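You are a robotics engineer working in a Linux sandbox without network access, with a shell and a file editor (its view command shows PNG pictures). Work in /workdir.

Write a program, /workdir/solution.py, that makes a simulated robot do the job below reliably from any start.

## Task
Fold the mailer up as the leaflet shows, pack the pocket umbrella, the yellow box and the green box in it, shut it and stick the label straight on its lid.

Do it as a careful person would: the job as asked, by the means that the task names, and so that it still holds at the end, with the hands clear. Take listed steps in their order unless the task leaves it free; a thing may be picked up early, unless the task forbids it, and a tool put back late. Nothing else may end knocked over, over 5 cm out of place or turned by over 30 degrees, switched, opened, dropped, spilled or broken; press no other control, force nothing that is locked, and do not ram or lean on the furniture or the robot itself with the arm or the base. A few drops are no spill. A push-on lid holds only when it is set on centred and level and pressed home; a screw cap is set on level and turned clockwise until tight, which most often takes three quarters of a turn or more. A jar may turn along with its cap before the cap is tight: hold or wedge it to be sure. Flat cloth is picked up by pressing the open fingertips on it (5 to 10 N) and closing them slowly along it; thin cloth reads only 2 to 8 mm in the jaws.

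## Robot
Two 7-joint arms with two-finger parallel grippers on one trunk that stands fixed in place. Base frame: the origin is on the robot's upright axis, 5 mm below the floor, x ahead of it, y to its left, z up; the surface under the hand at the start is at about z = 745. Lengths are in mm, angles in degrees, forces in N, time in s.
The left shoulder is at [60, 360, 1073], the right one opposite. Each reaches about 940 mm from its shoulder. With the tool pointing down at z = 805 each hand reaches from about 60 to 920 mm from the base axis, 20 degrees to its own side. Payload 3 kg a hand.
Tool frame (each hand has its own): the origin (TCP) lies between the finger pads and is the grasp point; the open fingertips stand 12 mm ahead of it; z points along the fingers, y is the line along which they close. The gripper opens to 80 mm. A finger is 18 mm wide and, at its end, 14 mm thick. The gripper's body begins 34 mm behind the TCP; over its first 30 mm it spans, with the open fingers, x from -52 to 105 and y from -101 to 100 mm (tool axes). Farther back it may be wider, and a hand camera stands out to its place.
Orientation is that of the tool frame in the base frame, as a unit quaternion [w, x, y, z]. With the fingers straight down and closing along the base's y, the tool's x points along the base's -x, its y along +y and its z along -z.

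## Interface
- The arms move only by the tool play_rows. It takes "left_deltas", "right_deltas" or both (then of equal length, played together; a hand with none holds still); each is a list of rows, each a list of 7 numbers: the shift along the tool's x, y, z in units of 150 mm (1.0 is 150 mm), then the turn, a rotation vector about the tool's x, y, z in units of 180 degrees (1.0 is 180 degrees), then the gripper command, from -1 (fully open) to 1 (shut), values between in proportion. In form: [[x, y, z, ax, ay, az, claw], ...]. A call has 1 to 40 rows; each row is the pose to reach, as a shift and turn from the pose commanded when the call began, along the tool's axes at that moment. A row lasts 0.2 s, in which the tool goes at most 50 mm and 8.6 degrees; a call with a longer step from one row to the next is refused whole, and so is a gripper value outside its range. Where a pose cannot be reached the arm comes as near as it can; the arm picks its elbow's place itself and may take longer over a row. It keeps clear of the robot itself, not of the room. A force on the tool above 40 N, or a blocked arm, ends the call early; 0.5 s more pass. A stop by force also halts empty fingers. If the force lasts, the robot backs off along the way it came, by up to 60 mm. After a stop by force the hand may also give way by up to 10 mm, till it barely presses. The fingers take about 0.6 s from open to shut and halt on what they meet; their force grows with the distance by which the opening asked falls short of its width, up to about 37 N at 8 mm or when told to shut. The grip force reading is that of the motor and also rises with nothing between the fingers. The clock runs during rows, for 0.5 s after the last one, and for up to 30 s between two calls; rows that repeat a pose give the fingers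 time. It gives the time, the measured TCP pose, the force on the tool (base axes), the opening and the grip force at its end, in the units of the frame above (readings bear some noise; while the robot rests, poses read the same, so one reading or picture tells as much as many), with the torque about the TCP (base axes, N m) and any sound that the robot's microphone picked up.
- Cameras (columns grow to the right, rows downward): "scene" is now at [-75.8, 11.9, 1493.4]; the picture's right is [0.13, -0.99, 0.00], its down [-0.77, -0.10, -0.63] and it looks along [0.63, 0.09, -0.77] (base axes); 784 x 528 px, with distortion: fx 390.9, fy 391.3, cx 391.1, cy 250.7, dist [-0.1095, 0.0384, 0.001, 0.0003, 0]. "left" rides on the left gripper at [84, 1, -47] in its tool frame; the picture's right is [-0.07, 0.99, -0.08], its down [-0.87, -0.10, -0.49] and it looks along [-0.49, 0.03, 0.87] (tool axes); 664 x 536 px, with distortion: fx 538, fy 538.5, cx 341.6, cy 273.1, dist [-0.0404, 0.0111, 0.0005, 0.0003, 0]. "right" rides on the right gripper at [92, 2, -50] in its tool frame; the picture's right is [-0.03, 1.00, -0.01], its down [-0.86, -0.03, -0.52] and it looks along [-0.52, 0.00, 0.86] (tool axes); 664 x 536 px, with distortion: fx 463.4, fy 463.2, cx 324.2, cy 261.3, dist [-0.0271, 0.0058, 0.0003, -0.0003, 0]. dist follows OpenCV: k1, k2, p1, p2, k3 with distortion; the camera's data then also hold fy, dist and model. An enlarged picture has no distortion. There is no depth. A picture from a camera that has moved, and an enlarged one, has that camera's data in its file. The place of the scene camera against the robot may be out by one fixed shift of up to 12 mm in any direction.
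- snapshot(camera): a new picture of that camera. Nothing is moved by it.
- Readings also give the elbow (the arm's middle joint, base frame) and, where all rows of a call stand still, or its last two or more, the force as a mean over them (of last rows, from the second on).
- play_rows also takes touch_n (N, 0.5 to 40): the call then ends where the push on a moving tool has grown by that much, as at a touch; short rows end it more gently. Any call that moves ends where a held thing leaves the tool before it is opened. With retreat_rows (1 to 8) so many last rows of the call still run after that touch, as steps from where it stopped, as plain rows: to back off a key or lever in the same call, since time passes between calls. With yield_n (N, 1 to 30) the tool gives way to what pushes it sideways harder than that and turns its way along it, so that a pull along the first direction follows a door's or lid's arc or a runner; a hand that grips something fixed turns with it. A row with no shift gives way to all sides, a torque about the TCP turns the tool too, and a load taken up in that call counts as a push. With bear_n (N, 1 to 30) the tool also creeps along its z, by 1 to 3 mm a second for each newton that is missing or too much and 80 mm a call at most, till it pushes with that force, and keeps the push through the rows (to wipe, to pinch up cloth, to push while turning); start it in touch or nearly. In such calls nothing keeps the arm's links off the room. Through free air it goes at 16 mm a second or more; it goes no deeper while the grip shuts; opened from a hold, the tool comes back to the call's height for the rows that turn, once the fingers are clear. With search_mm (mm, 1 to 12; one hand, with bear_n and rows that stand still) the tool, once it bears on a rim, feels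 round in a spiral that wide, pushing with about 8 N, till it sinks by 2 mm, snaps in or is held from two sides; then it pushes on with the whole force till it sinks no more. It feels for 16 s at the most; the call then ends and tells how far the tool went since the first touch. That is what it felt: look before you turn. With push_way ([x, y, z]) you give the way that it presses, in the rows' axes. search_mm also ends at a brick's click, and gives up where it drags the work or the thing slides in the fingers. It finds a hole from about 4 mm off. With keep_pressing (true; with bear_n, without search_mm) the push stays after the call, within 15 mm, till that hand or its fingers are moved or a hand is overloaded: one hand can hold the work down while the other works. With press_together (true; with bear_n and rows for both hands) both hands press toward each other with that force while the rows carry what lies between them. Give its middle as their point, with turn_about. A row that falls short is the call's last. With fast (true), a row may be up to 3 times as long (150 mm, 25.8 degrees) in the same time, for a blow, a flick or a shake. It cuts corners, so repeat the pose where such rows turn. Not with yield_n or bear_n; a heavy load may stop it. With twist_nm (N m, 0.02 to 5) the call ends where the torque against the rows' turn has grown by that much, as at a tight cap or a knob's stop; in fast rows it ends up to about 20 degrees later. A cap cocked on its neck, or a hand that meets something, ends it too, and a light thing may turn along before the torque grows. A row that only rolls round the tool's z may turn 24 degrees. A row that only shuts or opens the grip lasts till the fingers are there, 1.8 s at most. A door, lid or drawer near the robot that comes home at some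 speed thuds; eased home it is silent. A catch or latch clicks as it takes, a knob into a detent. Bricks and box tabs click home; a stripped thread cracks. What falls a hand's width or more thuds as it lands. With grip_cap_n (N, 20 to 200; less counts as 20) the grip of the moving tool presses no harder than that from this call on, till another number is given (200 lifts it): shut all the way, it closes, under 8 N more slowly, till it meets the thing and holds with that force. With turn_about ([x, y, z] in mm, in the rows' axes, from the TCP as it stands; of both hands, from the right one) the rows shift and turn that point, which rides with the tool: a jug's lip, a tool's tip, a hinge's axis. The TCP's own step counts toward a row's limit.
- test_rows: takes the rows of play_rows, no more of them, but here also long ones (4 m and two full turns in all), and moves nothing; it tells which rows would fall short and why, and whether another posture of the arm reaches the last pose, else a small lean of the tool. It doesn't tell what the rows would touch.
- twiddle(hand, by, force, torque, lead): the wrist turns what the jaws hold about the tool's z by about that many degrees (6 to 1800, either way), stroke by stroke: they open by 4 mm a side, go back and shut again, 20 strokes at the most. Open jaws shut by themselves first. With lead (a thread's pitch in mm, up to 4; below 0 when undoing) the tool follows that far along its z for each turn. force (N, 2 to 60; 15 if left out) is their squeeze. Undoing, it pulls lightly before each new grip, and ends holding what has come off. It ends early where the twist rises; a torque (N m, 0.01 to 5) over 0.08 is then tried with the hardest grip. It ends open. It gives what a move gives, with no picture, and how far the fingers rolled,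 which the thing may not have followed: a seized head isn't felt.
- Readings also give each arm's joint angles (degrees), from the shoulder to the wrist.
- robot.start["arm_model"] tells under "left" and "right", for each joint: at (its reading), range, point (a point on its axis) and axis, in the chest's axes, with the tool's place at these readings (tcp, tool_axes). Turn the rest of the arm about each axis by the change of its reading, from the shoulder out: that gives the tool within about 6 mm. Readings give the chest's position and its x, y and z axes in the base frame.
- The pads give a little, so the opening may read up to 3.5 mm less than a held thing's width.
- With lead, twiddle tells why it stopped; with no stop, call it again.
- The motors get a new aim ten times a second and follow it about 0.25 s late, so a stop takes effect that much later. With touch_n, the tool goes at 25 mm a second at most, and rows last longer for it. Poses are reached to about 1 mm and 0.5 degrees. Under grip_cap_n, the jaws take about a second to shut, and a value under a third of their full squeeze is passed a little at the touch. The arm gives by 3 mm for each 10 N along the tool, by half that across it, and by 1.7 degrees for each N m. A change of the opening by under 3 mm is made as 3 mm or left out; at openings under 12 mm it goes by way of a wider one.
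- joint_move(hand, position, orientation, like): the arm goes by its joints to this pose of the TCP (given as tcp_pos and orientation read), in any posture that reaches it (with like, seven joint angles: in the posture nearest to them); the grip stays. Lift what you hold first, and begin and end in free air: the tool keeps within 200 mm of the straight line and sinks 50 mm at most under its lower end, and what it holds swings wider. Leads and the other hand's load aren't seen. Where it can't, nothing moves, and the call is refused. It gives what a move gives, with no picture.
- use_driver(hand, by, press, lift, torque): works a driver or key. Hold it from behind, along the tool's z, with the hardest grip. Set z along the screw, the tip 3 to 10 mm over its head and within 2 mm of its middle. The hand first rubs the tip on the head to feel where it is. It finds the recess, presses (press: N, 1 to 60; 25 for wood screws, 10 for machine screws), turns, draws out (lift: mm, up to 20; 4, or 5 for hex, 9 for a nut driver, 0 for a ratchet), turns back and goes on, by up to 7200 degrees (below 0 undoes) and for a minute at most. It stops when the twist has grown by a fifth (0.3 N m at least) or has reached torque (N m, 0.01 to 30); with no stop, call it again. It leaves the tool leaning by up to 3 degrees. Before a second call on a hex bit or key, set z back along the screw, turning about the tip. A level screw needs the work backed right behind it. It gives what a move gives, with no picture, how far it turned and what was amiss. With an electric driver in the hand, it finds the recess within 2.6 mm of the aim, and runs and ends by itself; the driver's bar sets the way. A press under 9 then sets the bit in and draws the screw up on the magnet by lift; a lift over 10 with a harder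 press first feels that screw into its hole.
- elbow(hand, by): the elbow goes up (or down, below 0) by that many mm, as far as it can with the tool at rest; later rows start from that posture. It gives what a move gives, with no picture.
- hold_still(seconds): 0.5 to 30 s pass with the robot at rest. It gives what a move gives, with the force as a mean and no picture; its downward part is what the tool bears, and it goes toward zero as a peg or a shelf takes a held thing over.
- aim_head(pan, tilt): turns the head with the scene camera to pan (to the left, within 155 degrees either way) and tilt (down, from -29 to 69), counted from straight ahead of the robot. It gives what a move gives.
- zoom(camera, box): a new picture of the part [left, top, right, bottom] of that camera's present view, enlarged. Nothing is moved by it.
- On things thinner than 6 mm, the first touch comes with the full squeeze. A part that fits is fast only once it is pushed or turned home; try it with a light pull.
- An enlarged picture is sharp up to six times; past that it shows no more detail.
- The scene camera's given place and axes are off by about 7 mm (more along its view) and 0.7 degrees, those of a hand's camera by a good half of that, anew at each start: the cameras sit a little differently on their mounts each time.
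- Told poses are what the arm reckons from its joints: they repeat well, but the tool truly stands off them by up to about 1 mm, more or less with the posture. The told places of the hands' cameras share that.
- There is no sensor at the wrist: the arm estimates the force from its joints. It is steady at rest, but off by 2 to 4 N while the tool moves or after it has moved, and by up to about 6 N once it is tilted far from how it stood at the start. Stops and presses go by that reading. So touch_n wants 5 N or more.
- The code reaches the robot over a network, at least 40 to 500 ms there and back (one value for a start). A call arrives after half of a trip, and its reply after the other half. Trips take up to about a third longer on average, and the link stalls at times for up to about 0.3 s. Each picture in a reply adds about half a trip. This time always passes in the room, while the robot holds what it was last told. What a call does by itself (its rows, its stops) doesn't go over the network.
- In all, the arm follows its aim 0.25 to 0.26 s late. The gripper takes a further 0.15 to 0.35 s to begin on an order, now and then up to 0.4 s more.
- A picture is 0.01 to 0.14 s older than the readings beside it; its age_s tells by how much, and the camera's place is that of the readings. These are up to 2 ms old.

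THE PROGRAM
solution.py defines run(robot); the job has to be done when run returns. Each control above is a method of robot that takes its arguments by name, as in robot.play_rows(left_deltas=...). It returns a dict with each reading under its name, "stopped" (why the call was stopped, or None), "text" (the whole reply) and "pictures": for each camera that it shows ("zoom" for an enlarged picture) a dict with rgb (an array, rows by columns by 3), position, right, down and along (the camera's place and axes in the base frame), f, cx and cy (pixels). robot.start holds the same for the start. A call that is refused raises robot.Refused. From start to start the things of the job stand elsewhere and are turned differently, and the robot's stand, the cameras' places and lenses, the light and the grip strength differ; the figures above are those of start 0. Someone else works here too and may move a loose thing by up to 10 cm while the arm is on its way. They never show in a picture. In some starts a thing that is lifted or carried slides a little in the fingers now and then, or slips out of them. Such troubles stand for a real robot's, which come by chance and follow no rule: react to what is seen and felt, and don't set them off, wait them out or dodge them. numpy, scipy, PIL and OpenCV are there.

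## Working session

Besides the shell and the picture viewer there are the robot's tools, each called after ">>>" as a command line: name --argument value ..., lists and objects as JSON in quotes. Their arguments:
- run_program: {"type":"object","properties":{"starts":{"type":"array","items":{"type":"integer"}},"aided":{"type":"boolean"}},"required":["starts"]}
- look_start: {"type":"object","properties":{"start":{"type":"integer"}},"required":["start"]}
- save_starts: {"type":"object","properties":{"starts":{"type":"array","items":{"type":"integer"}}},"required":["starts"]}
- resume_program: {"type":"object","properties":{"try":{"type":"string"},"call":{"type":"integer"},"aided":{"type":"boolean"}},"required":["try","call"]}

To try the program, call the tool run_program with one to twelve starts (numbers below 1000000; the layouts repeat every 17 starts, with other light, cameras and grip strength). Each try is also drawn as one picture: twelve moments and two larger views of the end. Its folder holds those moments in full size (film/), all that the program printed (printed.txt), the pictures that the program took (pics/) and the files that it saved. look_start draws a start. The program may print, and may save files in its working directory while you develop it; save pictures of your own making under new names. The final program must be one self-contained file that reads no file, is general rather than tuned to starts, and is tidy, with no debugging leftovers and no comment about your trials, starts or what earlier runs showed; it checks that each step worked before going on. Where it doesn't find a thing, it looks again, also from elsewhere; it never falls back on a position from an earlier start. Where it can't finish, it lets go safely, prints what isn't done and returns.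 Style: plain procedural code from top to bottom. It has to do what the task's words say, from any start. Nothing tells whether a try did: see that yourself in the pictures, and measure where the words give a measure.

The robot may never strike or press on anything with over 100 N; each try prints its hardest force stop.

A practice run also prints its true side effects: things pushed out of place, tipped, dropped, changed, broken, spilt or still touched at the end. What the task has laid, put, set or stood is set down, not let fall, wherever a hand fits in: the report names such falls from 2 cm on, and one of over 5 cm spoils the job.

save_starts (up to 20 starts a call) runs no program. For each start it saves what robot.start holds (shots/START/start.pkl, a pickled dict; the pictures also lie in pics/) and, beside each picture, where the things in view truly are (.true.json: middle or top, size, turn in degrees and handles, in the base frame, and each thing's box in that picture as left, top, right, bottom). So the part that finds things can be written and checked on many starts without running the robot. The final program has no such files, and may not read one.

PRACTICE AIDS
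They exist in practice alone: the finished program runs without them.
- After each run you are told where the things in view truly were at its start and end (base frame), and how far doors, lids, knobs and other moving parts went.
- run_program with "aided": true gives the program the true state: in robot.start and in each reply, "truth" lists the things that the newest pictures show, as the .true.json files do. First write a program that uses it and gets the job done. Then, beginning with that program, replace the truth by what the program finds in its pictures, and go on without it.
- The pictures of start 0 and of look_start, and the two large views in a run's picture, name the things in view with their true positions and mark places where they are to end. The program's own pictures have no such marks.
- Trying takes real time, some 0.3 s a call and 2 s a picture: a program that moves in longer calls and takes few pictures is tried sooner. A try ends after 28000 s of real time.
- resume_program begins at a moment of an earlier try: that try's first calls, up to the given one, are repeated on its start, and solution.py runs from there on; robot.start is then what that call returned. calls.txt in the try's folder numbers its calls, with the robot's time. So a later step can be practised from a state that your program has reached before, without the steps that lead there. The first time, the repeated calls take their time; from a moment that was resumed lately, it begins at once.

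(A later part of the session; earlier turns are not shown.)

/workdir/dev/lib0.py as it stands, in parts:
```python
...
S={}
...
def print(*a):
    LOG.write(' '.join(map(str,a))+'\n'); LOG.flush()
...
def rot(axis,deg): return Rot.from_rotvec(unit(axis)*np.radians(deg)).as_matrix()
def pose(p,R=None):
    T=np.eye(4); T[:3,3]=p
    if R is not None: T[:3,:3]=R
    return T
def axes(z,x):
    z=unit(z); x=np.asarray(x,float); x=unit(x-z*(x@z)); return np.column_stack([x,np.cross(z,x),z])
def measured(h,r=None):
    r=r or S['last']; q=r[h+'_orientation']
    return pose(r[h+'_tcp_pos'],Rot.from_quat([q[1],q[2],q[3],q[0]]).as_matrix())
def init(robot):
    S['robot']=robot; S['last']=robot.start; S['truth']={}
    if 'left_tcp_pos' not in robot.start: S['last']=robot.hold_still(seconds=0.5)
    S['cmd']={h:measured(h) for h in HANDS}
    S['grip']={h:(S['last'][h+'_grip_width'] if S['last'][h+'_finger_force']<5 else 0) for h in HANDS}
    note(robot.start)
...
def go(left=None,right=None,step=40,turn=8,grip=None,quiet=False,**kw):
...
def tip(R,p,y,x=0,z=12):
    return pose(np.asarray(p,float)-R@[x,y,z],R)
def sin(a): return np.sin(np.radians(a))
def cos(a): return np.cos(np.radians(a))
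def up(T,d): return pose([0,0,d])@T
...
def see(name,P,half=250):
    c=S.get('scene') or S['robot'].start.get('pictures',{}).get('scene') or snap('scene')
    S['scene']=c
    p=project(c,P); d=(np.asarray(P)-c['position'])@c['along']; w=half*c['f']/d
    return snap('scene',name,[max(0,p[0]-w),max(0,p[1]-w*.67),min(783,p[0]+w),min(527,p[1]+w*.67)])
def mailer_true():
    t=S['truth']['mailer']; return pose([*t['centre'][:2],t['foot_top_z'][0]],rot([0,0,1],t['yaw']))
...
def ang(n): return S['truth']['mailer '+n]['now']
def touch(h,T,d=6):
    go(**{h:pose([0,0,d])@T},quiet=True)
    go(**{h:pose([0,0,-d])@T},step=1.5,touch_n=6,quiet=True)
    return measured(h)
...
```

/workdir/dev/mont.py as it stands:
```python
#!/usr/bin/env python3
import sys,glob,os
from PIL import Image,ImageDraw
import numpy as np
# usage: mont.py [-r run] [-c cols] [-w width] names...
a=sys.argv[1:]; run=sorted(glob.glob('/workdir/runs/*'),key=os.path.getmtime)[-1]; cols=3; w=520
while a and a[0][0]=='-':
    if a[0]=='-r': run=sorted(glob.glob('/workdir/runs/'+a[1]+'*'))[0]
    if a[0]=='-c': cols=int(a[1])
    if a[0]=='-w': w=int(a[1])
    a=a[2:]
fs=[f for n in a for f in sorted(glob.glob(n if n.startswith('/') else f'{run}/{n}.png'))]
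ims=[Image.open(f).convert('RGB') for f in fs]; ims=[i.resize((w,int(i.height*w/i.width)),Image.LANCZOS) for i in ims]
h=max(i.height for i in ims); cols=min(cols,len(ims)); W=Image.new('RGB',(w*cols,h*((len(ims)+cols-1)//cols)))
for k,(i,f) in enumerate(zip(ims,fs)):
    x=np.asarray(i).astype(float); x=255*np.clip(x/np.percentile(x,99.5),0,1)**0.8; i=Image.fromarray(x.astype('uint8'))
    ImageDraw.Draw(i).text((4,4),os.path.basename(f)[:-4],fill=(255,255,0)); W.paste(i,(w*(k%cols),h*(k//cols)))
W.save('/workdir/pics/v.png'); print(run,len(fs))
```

>>> run_program --starts '[14]' --aided true

```text
start 14: the program ran to its end; ended at 15 s after 11 calls; force stops 1, the hardest at 48 N; side effects: none; picture: runs/023_start14/film.png
truly, at the start (base frame, mm): mailer middle [429.0, -67.0, 748.0], turned -90.0 degrees; pocket umbrella middle [711.0, 260.0, 760.0], turned 83.0 degrees; mailer inside top [433.0, -67.0, 750.0], turned -90.0 degrees; yellow box middle [376.0, -401.0, 758.0], turned 104.0 degrees; green box middle [483.0, 343.0, 759.0], turned 50.0 degrees; label middle [503.0, -400.0, 822.0], turned -118.0 degrees; mailer right back ear middle [519.0, -194.0, 748.0], turned to 0.0 degrees (shut 90.0, open 0.0); label feeder middle [537.0, -418.0, 784.0], turned -118.0 degrees; mailer right inner wall middle [430.0, -264.0, 748.0], turned to 0.0 degrees (shut 90.0, open 0.0); mailer right wall top middle [430.0, -232.0, 748.0], turned to 0.0 degrees (shut 90.0, open 0.0); mailer right lid wing middle [610.0, -180.0, 748.0], turned to 0.0 degrees (shut 90.0, open 0.0); mailer right outer wall middle [430.0, -200.0, 748.0], turned to 0.0 degrees (shut 90.0, open 0.0); mailer back wall middle [520.0, -67.0, 748.0], turned to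 -0.0 degrees (shut 90.0, open 0.0); mailer right front ear middle [340.0, -195.0, 748.0], turned to -0.0 degrees (shut 90.0, open 0.0); mailer lid middle [609.0, -66.0, 748.0], turned to -0.0 degrees (shut 90.0, open 0.0); mailer left back ear middle [518.0, 60.0, 748.0], turned to 0.0 degrees (shut 90.0, open 0.0)
truly, at the end (base frame, mm): mailer middle [429.0, -67.0, 748.0], turned -90.0 degrees; pocket umbrella middle [711.0, 260.0, 760.0], turned 83.0 degrees; mailer inside top [433.0, -67.0, 750.0], turned -90.0 degrees; yellow box middle [376.0, -401.0, 758.0], turned 104.0 degrees; green box middle [483.0, 343.0, 759.0], turned 50.0 degrees; label middle [503.0, -400.0, 822.0], turned -118.0 degrees; mailer left outer wall middle [429.0, 65.0, 748.0], turned to 0.0 degrees (shut 90.0, open 0.0); mailer left back ear middle [518.0, 60.0, 748.0], turned to 0.0 degrees (shut 90.0, open 0.0); mailer left wall top middle [428.0, 98.0, 748.0], turned to 0.0 degrees (shut 90.0, open 0.0); mailer left inner wall middle [428.0, 130.0, 748.0], turned to 0.0 degrees (shut 90.0, open 0.0); mailer left front ear middle [339.0, 60.0, 748.0], turned to -0.0 degrees (shut 90.0, open 0.0); mailer back wall middle [520.0, -67.0, 748.0], turned to -0.0 degrees (shut 90.0, open 0.0); mailer left lid wing middle [609.0, 47.0, 748.0], turned to 0.0 degrees (shut 90.0, open 0.0); mailer lid middle [609.0, -66.0, 748.0], turned to -0.0 degrees (shut 90.0, open 0.0); mailer front wall middle [339.0, -67.0, 748.0], turned to 0.0 degrees (shut 90.0, open 0.0); mailer right back ear middle [519.0, -194.0, 748.0], turned to 0.0 degrees (shut 90.0, open 0.0)
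truly, parts that move: mailer right back ear turns from 90 (shut) to 0 (open) degrees: 0 at the start, 0 to 0 on the way, 0 at the end; mailer right inner wall turns from 90 (shut) to 0 (open) degrees: 0 at the start, 0 to 0 on the way, 0 at the end; mailer right wall top turns from 90 (shut) to 0 (open) degrees: 0 at the start, 0 to 0 on the way, 0 at the end; mailer right lid wing turns from 90 (shut) to 0 (open) degrees: 0 at the start, 0 to 0 on the way, 0 at the end; mailer right outer wall turns from 90 (shut) to 0 (open) degrees: 0 at the start, 0 to 0 on the way, 0 at the end; mailer back wall turns from 90 (shut) to 0 (open) degrees: -0 at the start, -0 to -0 on the way, -0 at the end; mailer right front ear turns from 90 (shut) to 0 (open) degrees: -0 at the start, -0 to -0 on the way, -0 at the end; mailer lid turns from 90 (shut) to 0 (open) degrees: -0 at the start, -0 to -0 on the way, -0 at the end
```

```bash
cd /workdir/dev; ./lg; ./mont.py -c 3 -w 600 a b c
```

```text
/workdir/runs/023_start14
  t 3.1 l [480.0, 59.7, 910.3] err [0.4 0.3] F [0.3, 0.1, -1.0] g 13.7  
  jm right [0.4 0.2] [27.3, 6.5, 5.6, 137.9, 103.2, 42.1, -145.8] None
  t 8.7 l [480.0, 60.0, 909.8] err [0.2 0.3] F [0.6, 0.6, -1.4] g 13.7  
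  pic None {} [([429.0, -67.0, 748.0], -90.0, 0)]
  pic a {} [([429.0, -67.0, 748.0], -90.0, 0)]
  t 11.5 l [475.0, 63.6, 908.3] err [6.4 3.1] F [-18.1, 16.7, 1.2] g 29.8  
  pic None {} [([429.0, -67.0, 748.0], -90.0, 0)]
  pic b {} [([429.0, -67.0, 748.0], -90.0, 0)]
  t 13.8 l [470.3, 63.8, 907.3] err [10.8 37.8] F [-2.1, 1.8, -0.1] g 13.7 stopped in row 3 (left hand): the force on the tool passed its limit at 48 N (the readings 
  pic None {} [([429.0, -67.0, 748.0], -90.0, 0)]
  pic c {} [([429.0, -67.0, 748.0], -90.0, 0)]
/workdir/runs/023_start14 3
```

View /workdir/pics/v.png

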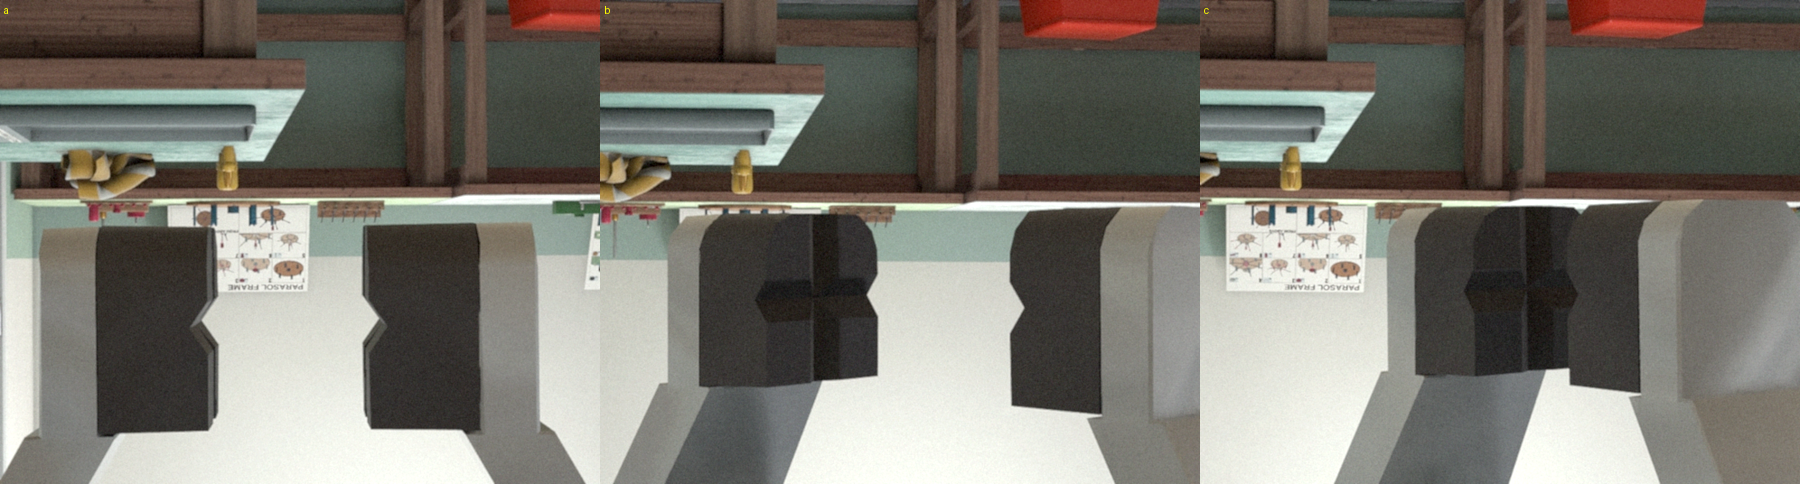

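```bash
cd /workdir; cat > dev/e11.py <<'EOF'
def run(robot):
    init(robot)
    M=mailer_true(); zt=M[2,3]
    RL=axes([0,0,-1],[-1,0,0]); RH=axes([0,0,-1],[0,-1,0])
    R=rot(X,1.5)@RL
    def at(r,a): return M@tip(R,[-40,-61.6-r*cos(a),.3+r*sin(a)],-25)
    go(left=(up(at(66,0),40),50),right=M@pose([-40,200,60],RH),quiet=True)
    T=touch('left',at(66,0)); w0=T[2,3]-at(66,0)[2,3]; print('touch',w0,S['last']['left_wrist_force'])
    M=up(M,w0-.3)
    go(right=M@pose([-40,200,18],RH),step=10,quiet=True); go(right=M@pose([-40,200,14.7-9],RH),step=2)
    for d in (2,2,2,3,3,3,4,4):
        go(left=[at(66,0)],step=5,quiet=True); go(left=at(58.7-d,0),step=3)
        go(left=[at(58.7-d-a*.05,a) for a in (4,8,12,16,20)]); see('a',M[:3,3],150)
        if ang('front wall')>10: break
        go(left=[up(at(70,0),20)],quiet=True)
    else: return
    def at2(r,a,drop=0): return up(at(r,a),1.2-drop)
    for a,r,d in [(35,55,.3),(50,55,2),(70,57,8),(90,58,12)]:
        go(left=at2(r,a,d),step=4); see('b%03d'%a,M[:3,3],150)
EOF
cat dev/lib0.py dev/e11.py > solution.py
```

```text
(no output)
```

>>> run_program --starts '[0]' --aided true

```text
start 0: the program ran to its end; ended at 66 s after 45 calls; force stops 0; side effects: um box lid is still touched; picture: runs/024_start0/film.png
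truly, at the start (base frame, mm): mailer middle [448.0, 7.0, 746.0], turned -98.0 degrees; pocket umbrella middle [624.0, 366.0, 758.0], turned 28.0 degrees; mailer inside top [452.0, 7.0, 748.0], turned -98.0 degrees; yellow box middle [503.0, -313.0, 757.0], turned -140.0 degrees; green box middle [476.0, 403.0, 757.0], turned 157.0 degrees; label middle [656.0, -280.0, 820.0], turned -130.0 degrees; mailer right back ear middle [520.0, -131.0, 746.0], turned to 0.0 degrees (shut 90.0, open 0.0); label feeder middle [685.0, -305.0, 782.0], turned -130.0 degrees; mailer right lid wing middle [612.0, -129.0, 746.0], turned to 0.0 degrees (shut 90.0, open 0.0); mailer right inner wall middle [422.0, -188.0, 746.0], turned to 0.0 degrees (shut 90.0, open 0.0); mailer right wall top middle [426.0, -156.0, 746.0], turned to 0.0 degrees (shut 90.0, open 0.0); mailer right outer wall middle [430.0, -124.0, 746.0], turned to 0.0 degrees (shut 90.0, open 0.0); mailer left inner wall middle [474.0, 202.0, 746.0], turned to 0.0 degrees (shut 90.0, open 0.0); mailer left wall top middle [469.0, 171.0, 746.0], turned to 0.0 degrees (shut 90.0, open 0.0); mailer left outer wall middle [465.0, 139.0, 746.0], turned to 0.0 degrees (shut 90.0, open 0.0); mailer back wall middle [538.0, -5.0, 746.0], turned to -0.0 degrees (shut 90.0, open 0.0)
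truly, at the end (base frame, mm): mailer middle [449.0, 8.0, 747.0], turned -98.0 degrees; pocket umbrella middle [624.0, 366.0, 758.0], turned 28.0 degrees; mailer inside top [453.0, 8.0, 748.0], turned -98.0 degrees; yellow box middle [503.0, -313.0, 757.0], turned -140.0 degrees; green box middle [476.0, 403.0, 757.0], turned 157.0 degrees; label middle [656.0, -280.0, 820.0], turned -130.0 degrees; mailer lid middle [627.0, -15.0, 746.0], turned to 0.0 degrees (shut 90.0, open 0.0); mailer front wall middle [360.0, 20.0, 747.0], turned to 0.0 degrees (shut 90.0, open 0.0); mailer tuck flap middle [712.0, -27.0, 746.0], turned to 0.0 degrees (shut 90.0, open 0.0); mailer left lid wing middle [644.0, 97.0, 746.0], turned to 0.0 degrees (shut 90.0, open 0.0); mailer left front ear middle [378.0, 146.0, 747.0], turned to 0.0 degrees (shut 90.0, open 0.0); mailer back wall middle [539.0, -4.0, 746.0], turned to -0.0 degrees (shut 90.0, open 0.0); mailer left back ear middle [555.0, 123.0, 747.0], turned to 0.0 degrees (shut 90.0, open 0.0); mailer left outer wall middle [467.0, 140.0, 747.0], turned to 0.0 degrees (shut 90.0, open 0.0); mailer right lid wing middle [614.0, -128.0, 746.0], turned to 0.0 degrees (shut 90.0, open 0.0); mailer left wall top middle [471.0, 172.0, 747.0], turned to -0.0 degrees (shut 90.0, open 0.0)
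truly, parts that move: mailer right back ear turns from 90 (shut) to 0 (open) degrees: 0 at the start, 0 to 0 on the way, 0 at the end; mailer right lid wing turns from 90 (shut) to 0 (open) degrees: 0 at the start, 0 to 0 on the way, 0 at the end; mailer right inner wall turns from 90 (shut) to 0 (open) degrees: 0 at the start, 0 to 0 on the way, 0 at the end; mailer right wall top turns from 90 (shut) to 0 (open) degrees: 0 at the start, 0 to 0 on the way, 0 at the end; mailer right outer wall turns from 90 (shut) to 0 (open) degrees: 0 at the start, 0 to 0 on the way, 0 at the end; mailer left inner wall turns from 90 (shut) to 0 (open) degrees: 0 at the start, 0 to 0 on the way, 0 at the end; mailer left wall top turns from 90 (shut) to 0 (open) degrees: 0 at the start, 0 to 0 on the way, -0 at the end; mailer left outer wall turns from 90 (shut) to 0 (open) degrees: 0 at the start, 0 to 0 on the way, 0 at the end
```

```bash
cd /workdir/dev; ./lg
```

```text
/workdir/runs/024_start0
touch 1.7496883925965676 [0.4, -1.6, 1.6]
  t 10.8 r [652.3, 19.3, 760.0] err [7.9 0.2] F [-4.0, -4.6, 15.2] g 79.9  
  t 13.5 l [359.8, 59.6, 759.6] err [1.1 0.2] F [-0.8, -1.5, 2.4] g 49.2  
  t 15.3 l [365.0, 59.5, 777.9] err [0.7 0.4] F [1.0, -0.8, -0.3] g 48.8  
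  pic a {} [([449.0, 8.0, 747.0], -98.0, 0)]
  t 20.5 l [360.0, 59.9, 760.0] err [1.1 0.3] F [-2.8, 0.1, 1.2] g 49.2  
  t 22.3 l [364.5, 59.0, 778.2] err [0.7 0.3] F [0.3, -0.9, 0.6] g 48.8  
  pic a {} [([449.0, 8.0, 747.0], -98.0, 0)]
  t 27.5 l [359.9, 60.2, 759.7] err [1.1 0.2] F [-0.1, -0.8, 1.2] g 48.8  
  t 29.3 l [364.6, 59.5, 779.1] err [1.  0.3] F [0.8, -1.1, 0.3] g 48.8  
  pic a {} [([449.0, 8.0, 747.0], -98.0, 0)]
  t 34.5 l [360.3, 59.9, 759.8] err [1.6 0.4] F [-5.4, -0.8, 3.4] g 49.2  
  t 36.3 l [365.9, 59.5, 777.8] err [0.7 0.4] F [-1.0, -1.5, 1.4] g 48.8  
  pic a {} [([449.0, 8.0, 747.0], -98.0, 0)]
  t 41.5 l [360.9, 59.9, 759.9] err [1.1 0.4] F [-2.6, -0.6, 2.6] g 49.6  
  t 43.3 l [366.4, 59.0, 777.6] err [0.6 0.4] F [0.0, 0.2, 1.2] g 48.8  
  pic a {} [([449.0, 8.0, 747.0], -98.0, 0)]
  t 48.5 l [360.6, 60.0, 759.7] err [1.4 0.4] F [-2.0, -0.1, 1.1] g 49.2  
  t 50.3 l [366.2, 59.7, 778.0] err [0.8 0.4] F [0.1, -0.3, 1.0] g 48.8  
  pic a {} [([449.0, 8.0, 747.0], -98.0, 0)]
  t 55.6 l [361.0, 59.7, 759.4] err [1.9 0.3] F [-3.6, -0.1, 1.7] g 49.6  
  t 57.5 l [366.7, 59.5, 777.7] err [0.8 0.3] F [0.3, -0.2, 0.9] g 48.8  
  pic a {} [([449.0, 8.0, 747.0], -98.0, 0)]
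  t 62.6 l [360.7, 59.4, 759.4] err [2.1 0.3] F [-4.2, 0.2, 4.1] g 49.2  
  t 64.6 l [366.7, 59.1, 777.5] err [0.5 0.4] F [-0.2, -0.3, 1.3] g 48.8  
  pic a {} [([449.0, 8.0, 747.0], -98.0, 0)]
```

```bash
cd /workdir; sed -i 's/R=rot(X,1.5)@RL/R=rot(X,3)@RL/; s/.3+r\*sin(a)\],-25)/.65+r*sin(a)],-40)/; s/up(at(66,0),40),50)/up(at(66,0),40),80)/; s/14.7-9/14.7-12/; s/(2,2,2,3,3,3,4,4)/(2,2,3,3,4,4,5,6)/' dev/e11.py; cat dev/lib0.py dev/e11.py > solution.py
```

```text
(no output)
```

>>> run_program --starts '[0]' --aided true

```text
start 0: the program ran to its end; ended at 68 s after 45 calls; force stops 0; side effects: um box lid is still touched; picture: runs/025_start0/film.png
truly, at the start (base frame, mm): mailer middle [448.0, 7.0, 746.0], turned -98.0 degrees; pocket umbrella middle [624.0, 366.0, 758.0], turned 28.0 degrees; mailer inside top [452.0, 7.0, 748.0], turned -98.0 degrees; yellow box middle [503.0, -313.0, 757.0], turned -140.0 degrees; green box middle [476.0, 403.0, 757.0], turned 157.0 degrees; label middle [656.0, -280.0, 820.0], turned -130.0 degrees; mailer right back ear middle [520.0, -131.0, 746.0], turned to 0.0 degrees (shut 90.0, open 0.0); label feeder middle [685.0, -305.0, 782.0], turned -130.0 degrees; mailer right lid wing middle [612.0, -129.0, 746.0], turned to 0.0 degrees (shut 90.0, open 0.0); mailer right inner wall middle [422.0, -188.0, 746.0], turned to 0.0 degrees (shut 90.0, open 0.0); mailer right wall top middle [426.0, -156.0, 746.0], turned to 0.0 degrees (shut 90.0, open 0.0); mailer right outer wall middle [430.0, -124.0, 746.0], turned to 0.0 degrees (shut 90.0, open 0.0); mailer left inner wall middle [474.0, 202.0, 746.0], turned to 0.0 degrees (shut 90.0, open 0.0); mailer left wall top middle [469.0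, 171.0, 746.0], turned to 0.0 degrees (shut 90.0, open 0.0); mailer left outer wall middle [465.0, 139.0, 746.0], turned to 0.0 degrees (shut 90.0, open 0.0); mailer back wall middle [538.0, -5.0, 746.0], turned to -0.0 degrees (shut 90.0, open 0.0)
truly, at the end (base frame, mm): mailer middle [451.0, 10.0, 747.0], turned -98.0 degrees; pocket umbrella middle [624.0, 366.0, 758.0], turned 28.0 degrees; mailer inside top [455.0, 10.0, 748.0], turned -98.0 degrees; yellow box middle [503.0, -313.0, 757.0], turned -140.0 degrees; green box middle [476.0, 403.0, 757.0], turned 157.0 degrees; label middle [656.0, -280.0, 820.0], turned -130.0 degrees; mailer lid middle [629.0, -15.0, 746.0], turned to 0.2 degrees (shut 90.0, open 0.0); mailer front wall middle [362.0, 22.0, 747.0], turned to 0.1 degrees (shut 90.0, open 0.0); mailer tuck flap middle [713.0, -26.0, 747.0], turned to 0.1 degrees (shut 90.0, open 0.0); mailer left lid wing middle [646.0, 98.0, 747.0], turned to 0.1 degrees (shut 90.0, open 0.0); mailer left front ear middle [380.0, 148.0, 747.0], turned to 0.0 degrees (shut 90.0, open 0.0); mailer back wall middle [541.0, -2.0, 747.0], turned to -0.3 degrees (shut 90.0, open 0.0); mailer left outer wall middle [469.0, 141.0, 747.0], turned to 0.0 degrees (shut 90.0, open 0.0); mailer left back ear middle [557.0, 124.0, 747.0], turned to 0.0 degrees (shut 90.0, open 0.0); mailer right lid wing middle [615.0, -127.0, 747.0], turned to 0.0 degrees (shut 90.0, open 0.0); mailer left wall top middle [474.0, 173.0, 747.0], turned to -0.0 degrees (shut 90.0, open 0.0)
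truly, parts that move: mailer right back ear turns from 90 (shut) to 0 (open) degrees: 0 at the start, 0 to 0 on the way, 0 at the end; mailer right lid wing turns from 90 (shut) to 0 (open) degrees: 0 at the start, 0 to 0 on the way, 0 at the end; mailer right inner wall turns from 90 (shut) to 0 (open) degrees: 0 at the start, 0 to 0 on the way, 0 at the end; mailer right wall top turns from 90 (shut) to 0 (open) degrees: 0 at the start, 0 to 0 on the way, 0 at the end; mailer right outer wall turns from 90 (shut) to 0 (open) degrees: 0 at the start, 0 to 0 on the way, 0 at the end; mailer left inner wall turns from 90 (shut) to 0 (open) degrees: 0 at the start, 0 to 0 on the way, 0 at the end; mailer left wall top turns from 90 (shut) to 0 (open) degrees: 0 at the start, 0 to 0 on the way, -0 at the end; mailer left outer wall turns from 90 (shut) to 0 (open) degrees: 0 at the start, 0 to 0 on the way, 0 at the end
```

```bash
cd /workdir/dev; ./lg
```

```text
/workdir/runs/025_start0
touch -1.626992666772594 [-0.2, -0.4, 2.4]
  t 11.2 r [652.5, 19.3, 759.9] err [14.2  0.1] F [-8.9, -7.0, 25.9] g 79.9  
  t 14.0 l [374.8, 58.1, 758.1] err [0.8 0.2] F [-0.8, -1.3, 1.8] g 79.9  
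  t 15.8 l [378.8, 57.3, 776.4] err [1.  0.2] F [0.0, -1.1, -0.3] g 79.9  
  pic a {} [([449.0, 8.0, 747.0], -97.0, 0)]
  t 21.0 l [375.0, 57.7, 758.0] err [0.4 0.2] F [-1.5, -1.1, 3.1] g 79.9  
  t 22.8 l [379.3, 57.7, 777.3] err [0.9 0.1] F [0.3, -1.3, 1.2] g 79.9  
  pic a {} [([449.0, 8.0, 747.0], -97.0, 0)]
  t 28.0 l [375.4, 58.0, 758.2] err [1.2 0.2] F [-1.0, -1.9, 2.2] g 79.9  
  t 29.8 l [377.1, 58.0, 775.5] err [3.8 0.4] F [-7.0, -0.5, 0.3] g 79.9  
  pic a {'lid': 2.1, 'back wall': 2.2} [([450.0, 8.0, 753.0], -98.0, 4)]
  t 35.0 l [375.8, 57.9, 758.2] err [0.8 0.2] F [-1.9, 0.5, 2.1] g 79.9  
  t 36.8 l [379.7, 57.2, 776.4] err [1.  0.1] F [-0.5, -0.3, 1.2] g 79.9  
  pic a {} [([450.0, 8.0, 747.0], -98.0, 0)]
  t 42.0 l [376.1, 57.8, 758.2] err [1.4 0.1] F [-2.1, -1.2, 2.3] g 79.9  
  t 43.8 l [377.5, 58.0, 775.2] err [4.3 0.4] F [-7.7, 0.3, 0.7] g 79.9  
  pic a {'lid': 2.3, 'back wall': 2.4} [([450.0, 9.0, 754.0], -98.0, 5)]
  t 49.8 l [376.1, 57.5, 758.0] err [1.3 0.2] F [-2.4, -0.5, 3.1] g 79.9  
  t 51.6 l [377.8, 57.9, 774.1] err [4.4 0.3] F [-8.1, 0.2, 1.2] g 79.9  
  pic a {'lid': 2.2, 'back wall': 2.3} [([451.0, 9.0, 754.0], -98.0, 5)]
  t 57.0 l [376.7, 57.8, 758.0] err [1.7 0.2] F [-3.8, -0.2, 3.9] g 79.9  
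  t 58.8 l [378.0, 57.6, 773.3] err [5.2 0.4] F [-9.6, -1.0, 0.6] g 79.9  
  pic a {'lid': 2.0, 'back wall': 2.3} [([451.0, 10.0, 753.0], -98.0, 4)]
  t 64.3 l [377.2, 57.8, 757.9] err [2.2 0.2] F [-4.6, -0.7, 4.1] g 79.9  
  t 66.2 l [378.4, 58.2, 773.1] err [5.8 0.5] F [-10.7, -0.7, 1.1] g 79.9  
  pic a {'lid': 1.9, 'back wall': 2.4} [([451.0, 10.0, 753.0], -98.0, 4)]
```

```bash
cd /workdir; cat > dev/e9.py <<'EOF'
def scoop(F,name,D,steps):
    M=mailer_true()@F
    RL=axes([0,0,-1],[-1,0,0])
    T0=M@pose([0,-64,.7],rot(X,3.5)@RL)@pose([0,40,-12])
    go(left=up(T0,30),grip=80,quiet=True)
    if name not in S:
        T=touch('left',T0); S[name]=T[2,3]-T0[2,3]; print('touch',S[name],S['last']['left_wrist_force'])
        go(left=up(T0,8),quiet=True)
    M=up(M,S[name])
    T0=M@pose([0,-64,.5],rot(X,1.8)@RL)@pose([0,40,-12])
    go(left=up(T0,4),quiet=True,step=10)
    go(left=up(T0,-D),step=2,quiet=True)
    def at(a,g):
        h=.5+58.5*sin(a); ph=np.degrees(np.arcsin((h-3)/(g+12.5*(h>3))))
        return M@tip(rot(X,-ph)@RL,[0,-57*cos(a),h-D],-g/2),g
    go(left=(up(T0,-D),66))
    go(left=[at(a,g) for a,g in steps]); see(name+str(D),M[:3,3],200)
    go(left=(up(S['cmd']['left'],40),80),quiet=True); see('x',M[:3,3],200)
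def run(robot):
    init(robot)
    st=[(3,63),(8,60),(13,57),(18,54),(23,51)]
    for D in (3,4.5,6,8):
        scoop(pose([-40,-61.6,0]),'w',D,st)
    for D in (3,4.5,6,8):
        scoop(pose([-100,-86,0],rot(Z,-90)),'e',D,st)
EOF
cat dev/lib0.py dev/e9.py > solution.py
```

```text
(no output)
```

>>> run_program --starts '[15]' --aided true

```text
start 15: the program ran to its end; ended at 80 s after 70 calls; force stops 2, the hardest at 42 N; side effects: none; picture: runs/026_start15/film.png
truly, at the start (base frame, mm): mailer middle [533.0, 74.0, 734.0], turned -84.0 degrees; pocket umbrella middle [733.0, 348.0, 745.0], turned -75.0 degrees; mailer inside top [537.0, 74.0, 735.0], turned -84.0 degrees; yellow box middle [611.0, -193.0, 744.0], turned 61.0 degrees; green box middle [427.0, 300.0, 745.0], turned 76.0 degrees; label middle [691.0, -352.0, 807.0], turned -93.0 degrees; mailer left inner wall middle [512.0, 269.0, 734.0], turned to 0.0 degrees (shut 90.0, open 0.0); mailer left front ear middle [431.0, 191.0, 734.0], turned to -0.0 degrees (shut 90.0, open 0.0); mailer left wall top middle [515.0, 238.0, 734.0], turned to 0.0 degrees (shut 90.0, open 0.0); mailer left outer wall middle [519.0, 206.0, 734.0], turned to 0.0 degrees (shut 90.0, open 0.0); mailer left back ear middle [608.0, 210.0, 734.0], turned to 0.0 degrees (shut 90.0, open 0.0); mailer front wall middle [443.0, 64.0, 734.0], turned to 0.0 degrees (shut 90.0, open 0.0); mailer right inner wall middle [553.0, -122.0, 734.0], turned to 0.0 degrees (shut 90.0, open 0.0); mailer back wall middle [623.0, 83.0, 734.0], turned to -0.0 degrees (shut 90.0, open 0.0); mailer right wall top middle [550.0, -90.0, 734.0], turned to 0.0 degrees (shut 90.0, open 0.0); label feeder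 middle [728.0, -354.0, 770.0], turned -93.0 degrees
truly, at the end (base frame, mm): mailer middle [523.0, 76.0, 734.0], turned -83.0 degrees; pocket umbrella middle [733.0, 348.0, 745.0], turned -75.0 degrees; mailer inside top [527.0, 76.0, 736.0], turned -83.0 degrees; yellow box middle [611.0, -193.0, 744.0], turned 61.0 degrees; green box middle [424.0, 301.0, 745.0], turned 76.0 degrees; label middle [691.0, -352.0, 807.0], turned -93.0 degrees; mailer left front ear middle [419.0, 191.0, 735.0], turned to 2.0 degrees (shut 90.0, open 0.0); mailer left outer wall middle [506.0, 207.0, 734.0], turned to 0.0 degrees (shut 90.0, open 0.0); mailer left wall top middle [502.0, 240.0, 734.0], turned to 0.0 degrees (shut 90.0, open 0.0); mailer left inner wall middle [499.0, 271.0, 734.0], turned to 0.0 degrees (shut 90.0, open 0.0); mailer front wall middle [433.0, 65.0, 734.0], turned to -0.0 degrees (shut 90.0, open 0.0); mailer left back ear middle [596.0, 213.0, 734.0], turned to 0.0 degrees (shut 90.0, open 0.0); mailer back wall middle [613.0, 87.0, 734.0], turned to -0.0 degrees (shut 90.0, open 0.0); mailer right front ear middle [450.0, -61.0, 734.0], turned to 0.1 degrees (shut 90.0, open 0.0); mailer left lid wing middle [688.0, 211.0, 734.0], turned to 0.0 degrees (shut 90.0, open 0.0); mailer right outer wall middle [539.0, -56.0, 734.0], turned to -0.0 degrees (shut 90.0, open 0.0)
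truly, parts that move: mailer left inner wall turns from 90 (shut) to 0 (open) degrees: 0 at the start, 0 to 0 on the way, 0 at the end; mailer left front ear turns from 90 (shut) to 0 (open) degrees: -0 at the start, -0 to 2 on the way, 2 at the end; mailer left wall top turns from 90 (shut) to 0 (open) degrees: 0 at the start, 0 to 0 on the way, 0 at the end; mailer left outer wall turns from 90 (shut) to 0 (open) degrees: 0 at the start, 0 to 0 on the way, 0 at the end; mailer left back ear turns from 90 (shut) to 0 (open) degrees: 0 at the start, 0 to 0.1 on the way, 0 at the end; mailer front wall turns from 90 (shut) to 0 (open) degrees: 0 at the start, 0 to 1.3 on the way, -0 at the end; mailer right inner wall turns from 90 (shut) to 0 (open) degrees: 0 at the start, 0 to 0 on the way, 0 at the end; mailer back wall turns from 90 (shut) to 0 (open) degrees: -0 at the start, -0 to -0 on the way, -0 at the end
```

```bash
cd /workdir/dev; ./lg
```

```text
/workdir/runs/026_start15
touch 0.7804408375432104 [-0.8, -0.3, 1.4]
  t 9.5 l [443.3, 104.1, 746.3] err [2.9 0.3] F [-2.7, 2.8, 6.5] g 66.8  
  t 11.1 l [445.0, 103.8, 758.9] err [3.3 0.8] F [2.6, 1.2, 4.1] g 51.2  
  pic w3 {'front wall': 0.9} [([527.0, 72.0, 734.0], -84.0, 0)]
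  pic x {'front wall': 0.9} [([526.0, 73.0, 734.0], -84.0, 0)]
  t 18.2 l [435.8, 102.8, 746.4] err [4.5 0.2] F [-3.3, 1.0, 10.7] g 68.0  
  t 19.5 l [436.6, 103.4, 750.6] err [ 4.3 14.7] F [-6.5, 2.1, 11.8] g 56.6 stopped in row 4 (left hand): the force on the tool passed its limit at 40 N (the readings 
  pic w4.5 {} [([534.0, 74.0, 734.0], -84.0, 0)]
  pic x {} [([534.0, 74.0, 734.0], -84.0, 0)]
  t 26.4 l [444.0, 103.8, 746.3] err [5.9 0.1] F [-2.7, 2.8, 15.3] g 68.8  
  t 28.1 l [447.7, 104.1, 757.9] err [5.8 1.2] F [4.4, 1.7, 7.3] g 50.8  
  pic w6 {'front wall': 1.3} [([530.0, 73.0, 734.0], -84.0, 0)]
  pic x {'front wall': 1.3} [([529.0, 73.0, 734.0], -84.0, 0)]
  t 35.6 l [441.1, 103.1, 746.5] err [8.2 0.4] F [-1.2, -0.2, 2.9] g 65.4 stopped in row 1 (left hand): the force on the tool passed its limit at 42 N (the readings 
  t 37.2 l [443.7, 103.3, 757.6] err [7.7 1.5] F [6.3, 5.6, 11.9] g 51.4  
  pic w8 {'front wall': 0.9} [([524.0, 71.0, 734.0], -84.0, 0)]
  pic x {'front wall': 0.9} [([522.0, 72.0, 734.0], -84.0, 0)]
touch 1.1804408375431876 [0.9, -1.3, -1.6]
  t 49.0 l [423.8, 187.0, 746.2] err [2.3 0.2] F [-2.6, 3.6, 7.7] g 67.8  
  t 50.6 l [423.6, 185.0, 758.7] err [2.7 0.9] F [2.0, -1.1, 4.5] g 51.0  
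  pic e3 {'left front ear': 0.7} [([521.0, 76.0, 734.0], -84.0, 0)]
  pic x {'left front ear': 0.7} [([521.0, 76.0, 734.0], -84.0, 0)]
  t 58.0 l [422.6, 190.6, 746.3] err [2.9 0.2] F [-2.0, 3.2, 8.0] g 68.2  
  t 59.6 l [423.2, 188.3, 758.5] err [3.5 0.6] F [1.1, -1.5, 6.8] g 51.2  
  pic e4.5 {} [([522.0, 75.0, 734.0], -84.0, 0)]
  pic x {} [([521.0, 75.0, 734.0], -84.0, 0)]
  t 67.0 l [423.0, 189.6, 746.3] err [4.4 0.2] F [-4.8, 0.8, 15.7] g 68.8  
  t 68.6 l [423.5, 187.0, 758.3] err [4.7 0.8] F [-0.7, -3.4, 8.0] g 50.8  
  pic e6 {'left front ear': 1.1} [([522.0, 79.0, 734.0], -84.0, 0)]
  pic x {'left front ear': 1.1} [([521.0, 80.0, 734.0], -84.0, 0)]
  t 76.7 l [422.8, 194.2, 746.2] err [7.3 0.2] F [-2.7, 4.2, 23.4] g 69.6  
  t 78.3 l [423.1, 192.1, 757.0] err [6.  1.1] F [-1.2, 0.0, 16.1] g 49.8  
  pic e8 {'left front ear': 2.0} [([524.0, 75.0, 734.0], -83.0, 0)]
  pic x {'left front ear': 2.0} [([523.0, 76.0, 734.0], -83.0, 0)]
```

```bash
cd /workdir; cat >> dev/lib0.py <<'EOF'
def force(h): return np.array(S['last'][h+'_wrist_force'])
def bear(h,N,n=4):
    for i in range(n):
        e=force(h)-[0,0,N]
        if i and np.abs(e).max()<3: break
        go(**{h:pose(np.clip(e*[.25,.25,.3],-6,6))@S['cmd'][h]},step=2,quiet=True)
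    print('  bear',h,i,force(h),np.round(S['cmd'][h][:3,3]-measured(h)[:3,3],1))
EOF
cat > dev/e11.py <<'EOF'
def run(robot):
    init(robot)
    M=mailer_true(); zt=M[2,3]; U=-30
    RL=axes([0,0,-1],[-1,0,0]); RH=rot(X,-45)@axes([0,0,-1],[0,-1,0])
    def at(r,a,t=3.8): return M@tip(rot(X,t)@RL,[U,-61.6-r*cos(a),.8+r*sin(a)],-30)
    go(left=(up(at(70,0),40),60),right=M@tip(RH,[U+100,55,100],0,-8),quiet=True)
    T=touch('left',at(66,0)); w0=T[2,3]-at(66,0)[2,3]; print('touch',w0,S['last']['left_wrist_force'])
    M=up(M,w0-.3)
    go(right=M@tip(RH,[U,55,6],0,-8),step=15); go(right=M@tip(RH,[U,55,0],0,-8),step=2); bear('right',24)
    for d in (3,4,5,6):
        go(left=[at(66,0)],step=5,quiet=True); go(left=at(58.7-d,0),step=3)
        for aa in ((3,7,12),(18,25),(32,40)):
            go(left=[at(58.7-d-min(a,15)*.1,a,3.8+a*.2) for a in aa]); see('a',M[:3,3],200)
        if ang('front wall')>30: break
        go(left=[up(at(75,0),40)],quiet=True)
    else: return
    for a,r,d in [(55,55,2),(70,57,8),(90,58,12)]:
        go(left=up(at(r,a,a/3),-d),step=4); see('b%03d'%a,M[:3,3],200)
EOF
cat dev/lib0.py dev/e11.py > solution.py
```

```text
(no output)
```

>>> run_program --starts '[15]' --aided true

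```text
start 15: the program crashed; ended at 9 s after 6 calls; force stops 0; side effects: none; picture: runs/027_start15/film.png
truly, at the start (base frame, mm): mailer middle [533.0, 74.0, 734.0], turned -84.0 degrees; pocket umbrella middle [733.0, 348.0, 745.0], turned -75.0 degrees; mailer inside top [537.0, 74.0, 735.0], turned -84.0 degrees; yellow box middle [611.0, -193.0, 744.0], turned 61.0 degrees; green box middle [427.0, 300.0, 745.0], turned 76.0 degrees; label middle [691.0, -352.0, 807.0], turned -93.0 degrees; mailer left inner wall middle [512.0, 269.0, 734.0], turned to 0.0 degrees (shut 90.0, open 0.0); mailer left front ear middle [431.0, 191.0, 734.0], turned to -0.0 degrees (shut 90.0, open 0.0); mailer left wall top middle [515.0, 238.0, 734.0], turned to 0.0 degrees (shut 90.0, open 0.0); mailer left outer wall middle [519.0, 206.0, 734.0], turned to 0.0 degrees (shut 90.0, open 0.0); mailer left back ear middle [608.0, 210.0, 734.0], turned to 0.0 degrees (shut 90.0, open 0.0); mailer front wall middle [443.0, 64.0, 734.0], turned to 0.0 degrees (shut 90.0, open 0.0); mailer right inner wall middle [553.0, -122.0, 734.0], turned to 0.0 degrees (shut 90.0, open 0.0); mailer back wall middle [623.0, 83.0, 734.0], turned to -0.0 degrees (shut 90.0, open 0.0); mailer right wall top middle [550.0, -90.0, 734.0], turned to 0.0 degrees (shut 90.0, open 0.0); label feeder middle [728.0, -354.0, 770.0], turned -93.0 degrees
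truly, at the end (base frame, mm): mailer middle [533.0, 74.0, 734.0], turned -84.0 degrees; pocket umbrella middle [733.0, 348.0, 745.0], turned -75.0 degrees; mailer inside top [537.0, 74.0, 735.0], turned -84.0 degrees; yellow box middle [611.0, -193.0, 744.0], turned 61.0 degrees; green box middle [427.0, 300.0, 745.0], turned 76.0 degrees; mailer front wall middle [443.0, 64.0, 734.0], turned to 0.0 degrees (shut 90.0, open 0.0); mailer left front ear middle [431.0, 191.0, 734.0], turned to -0.0 degrees (shut 90.0, open 0.0); mailer back wall middle [623.0, 83.0, 734.0], turned to -0.0 degrees (shut 90.0, open 0.0); mailer right back ear middle [635.0, -43.0, 734.0], turned to 0.0 degrees (shut 90.0, open 0.0); mailer right outer wall middle [546.0, -58.0, 734.0], turned to 0.0 degrees (shut 90.0, open 0.0); mailer left outer wall middle [519.0, 206.0, 734.0], turned to 0.0 degrees (shut 90.0, open 0.0); mailer right wall top middle [550.0, -90.0, 734.0], turned to 0.0 degrees (shut 90.0, open 0.0); mailer right front ear middle [457.0, -62.0, 734.0], turned to -0.0 degrees (shut 90.0, open 0.0); mailer left wall top middle [515.0, 238.0, 734.0], turned to 0.0 degrees (shut 90.0, open 0.0); mailer right lid wing middle [724.0, -20.0, 734.0], turned to 0.0 degrees (shut 90.0, open 0.0); mailer lid middle [711.0, 93.0, 734.0], turned to -0.0 degrees (shut 90.0, open 0.0)
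truly, parts that move: mailer left inner wall turns from 90 (shut) to 0 (open) degrees: 0 at the start, 0 to 0 on the way, 0 at the end; mailer left front ear turns from 90 (shut) to 0 (open) degrees: -0 at the start, -0 to -0 on the way, -0 at the end; mailer left wall top turns from 90 (shut) to 0 (open) degrees: 0 at the start, 0 to 0 on the way, 0 at the end; mailer left outer wall turns from 90 (shut) to 0 (open) degrees: 0 at the start, 0 to 0 on the way, 0 at the end; mailer left back ear turns from 90 (shut) to 0 (open) degrees: 0 at the start, 0 to 0 on the way, 0 at the end; mailer front wall turns from 90 (shut) to 0 (open) degrees: 0 at the start, 0 to 0 on the way, 0 at the end; mailer right inner wall turns from 90 (shut) to 0 (open) degrees: 0 at the start, 0 to 0 on the way, 0 at the end; mailer back wall turns from 90 (shut) to 0 (open) degrees: -0 at the start, -0 to -0 on the way, -0 at the end
Traceback (most recent call last):
  File "solution.py", line 127, in run
    go(right=M@tip(RH,[U,55,6],0,-8),step=15); go(right=M@tip(RH,[U,55,0],0,-8),step=2); bear('right',24)
                                               ~~^^^^^^^^^^^^^^^^^^^^^^^^^^^^^^^^^^^^^^
  File "solution.py", line 60, in go
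    r=S['robot'].play_rows(**a,**kw); S['last']=r; note(r)
Refused: row 1 steps farther than a row can; nothing moved
```

```bash
cd /workdir/dev; ./lg
```

```text
/workdir/runs/027_start15
touch 0.4381653684954472 [-0.1, 0.6, 0.6]
  t 7.4 r [596.2, 14.9, 842.2] err [131.1   0.2] F [-1.7, -0.8, 0.4] g 80.0  
  RESYNC right (np.float64(131.09039026980898), np.float64(0.19246890872634284)) [25.0, 78.0, 14.2, 27.0, 5.4, 116.4, 27.7]
  t 9.0 r [594.0, 19.8, 835.5] err [71.3  0.2] F [-1.1, -0.6, 0.4] g 80.0  
  RESYNC right (np.float64(71.26976506237807), np.float64(0.1853610789377143)) [24.5, 79.2, 17.9, 26.2, 2.4, 115.8, 28.6]
```

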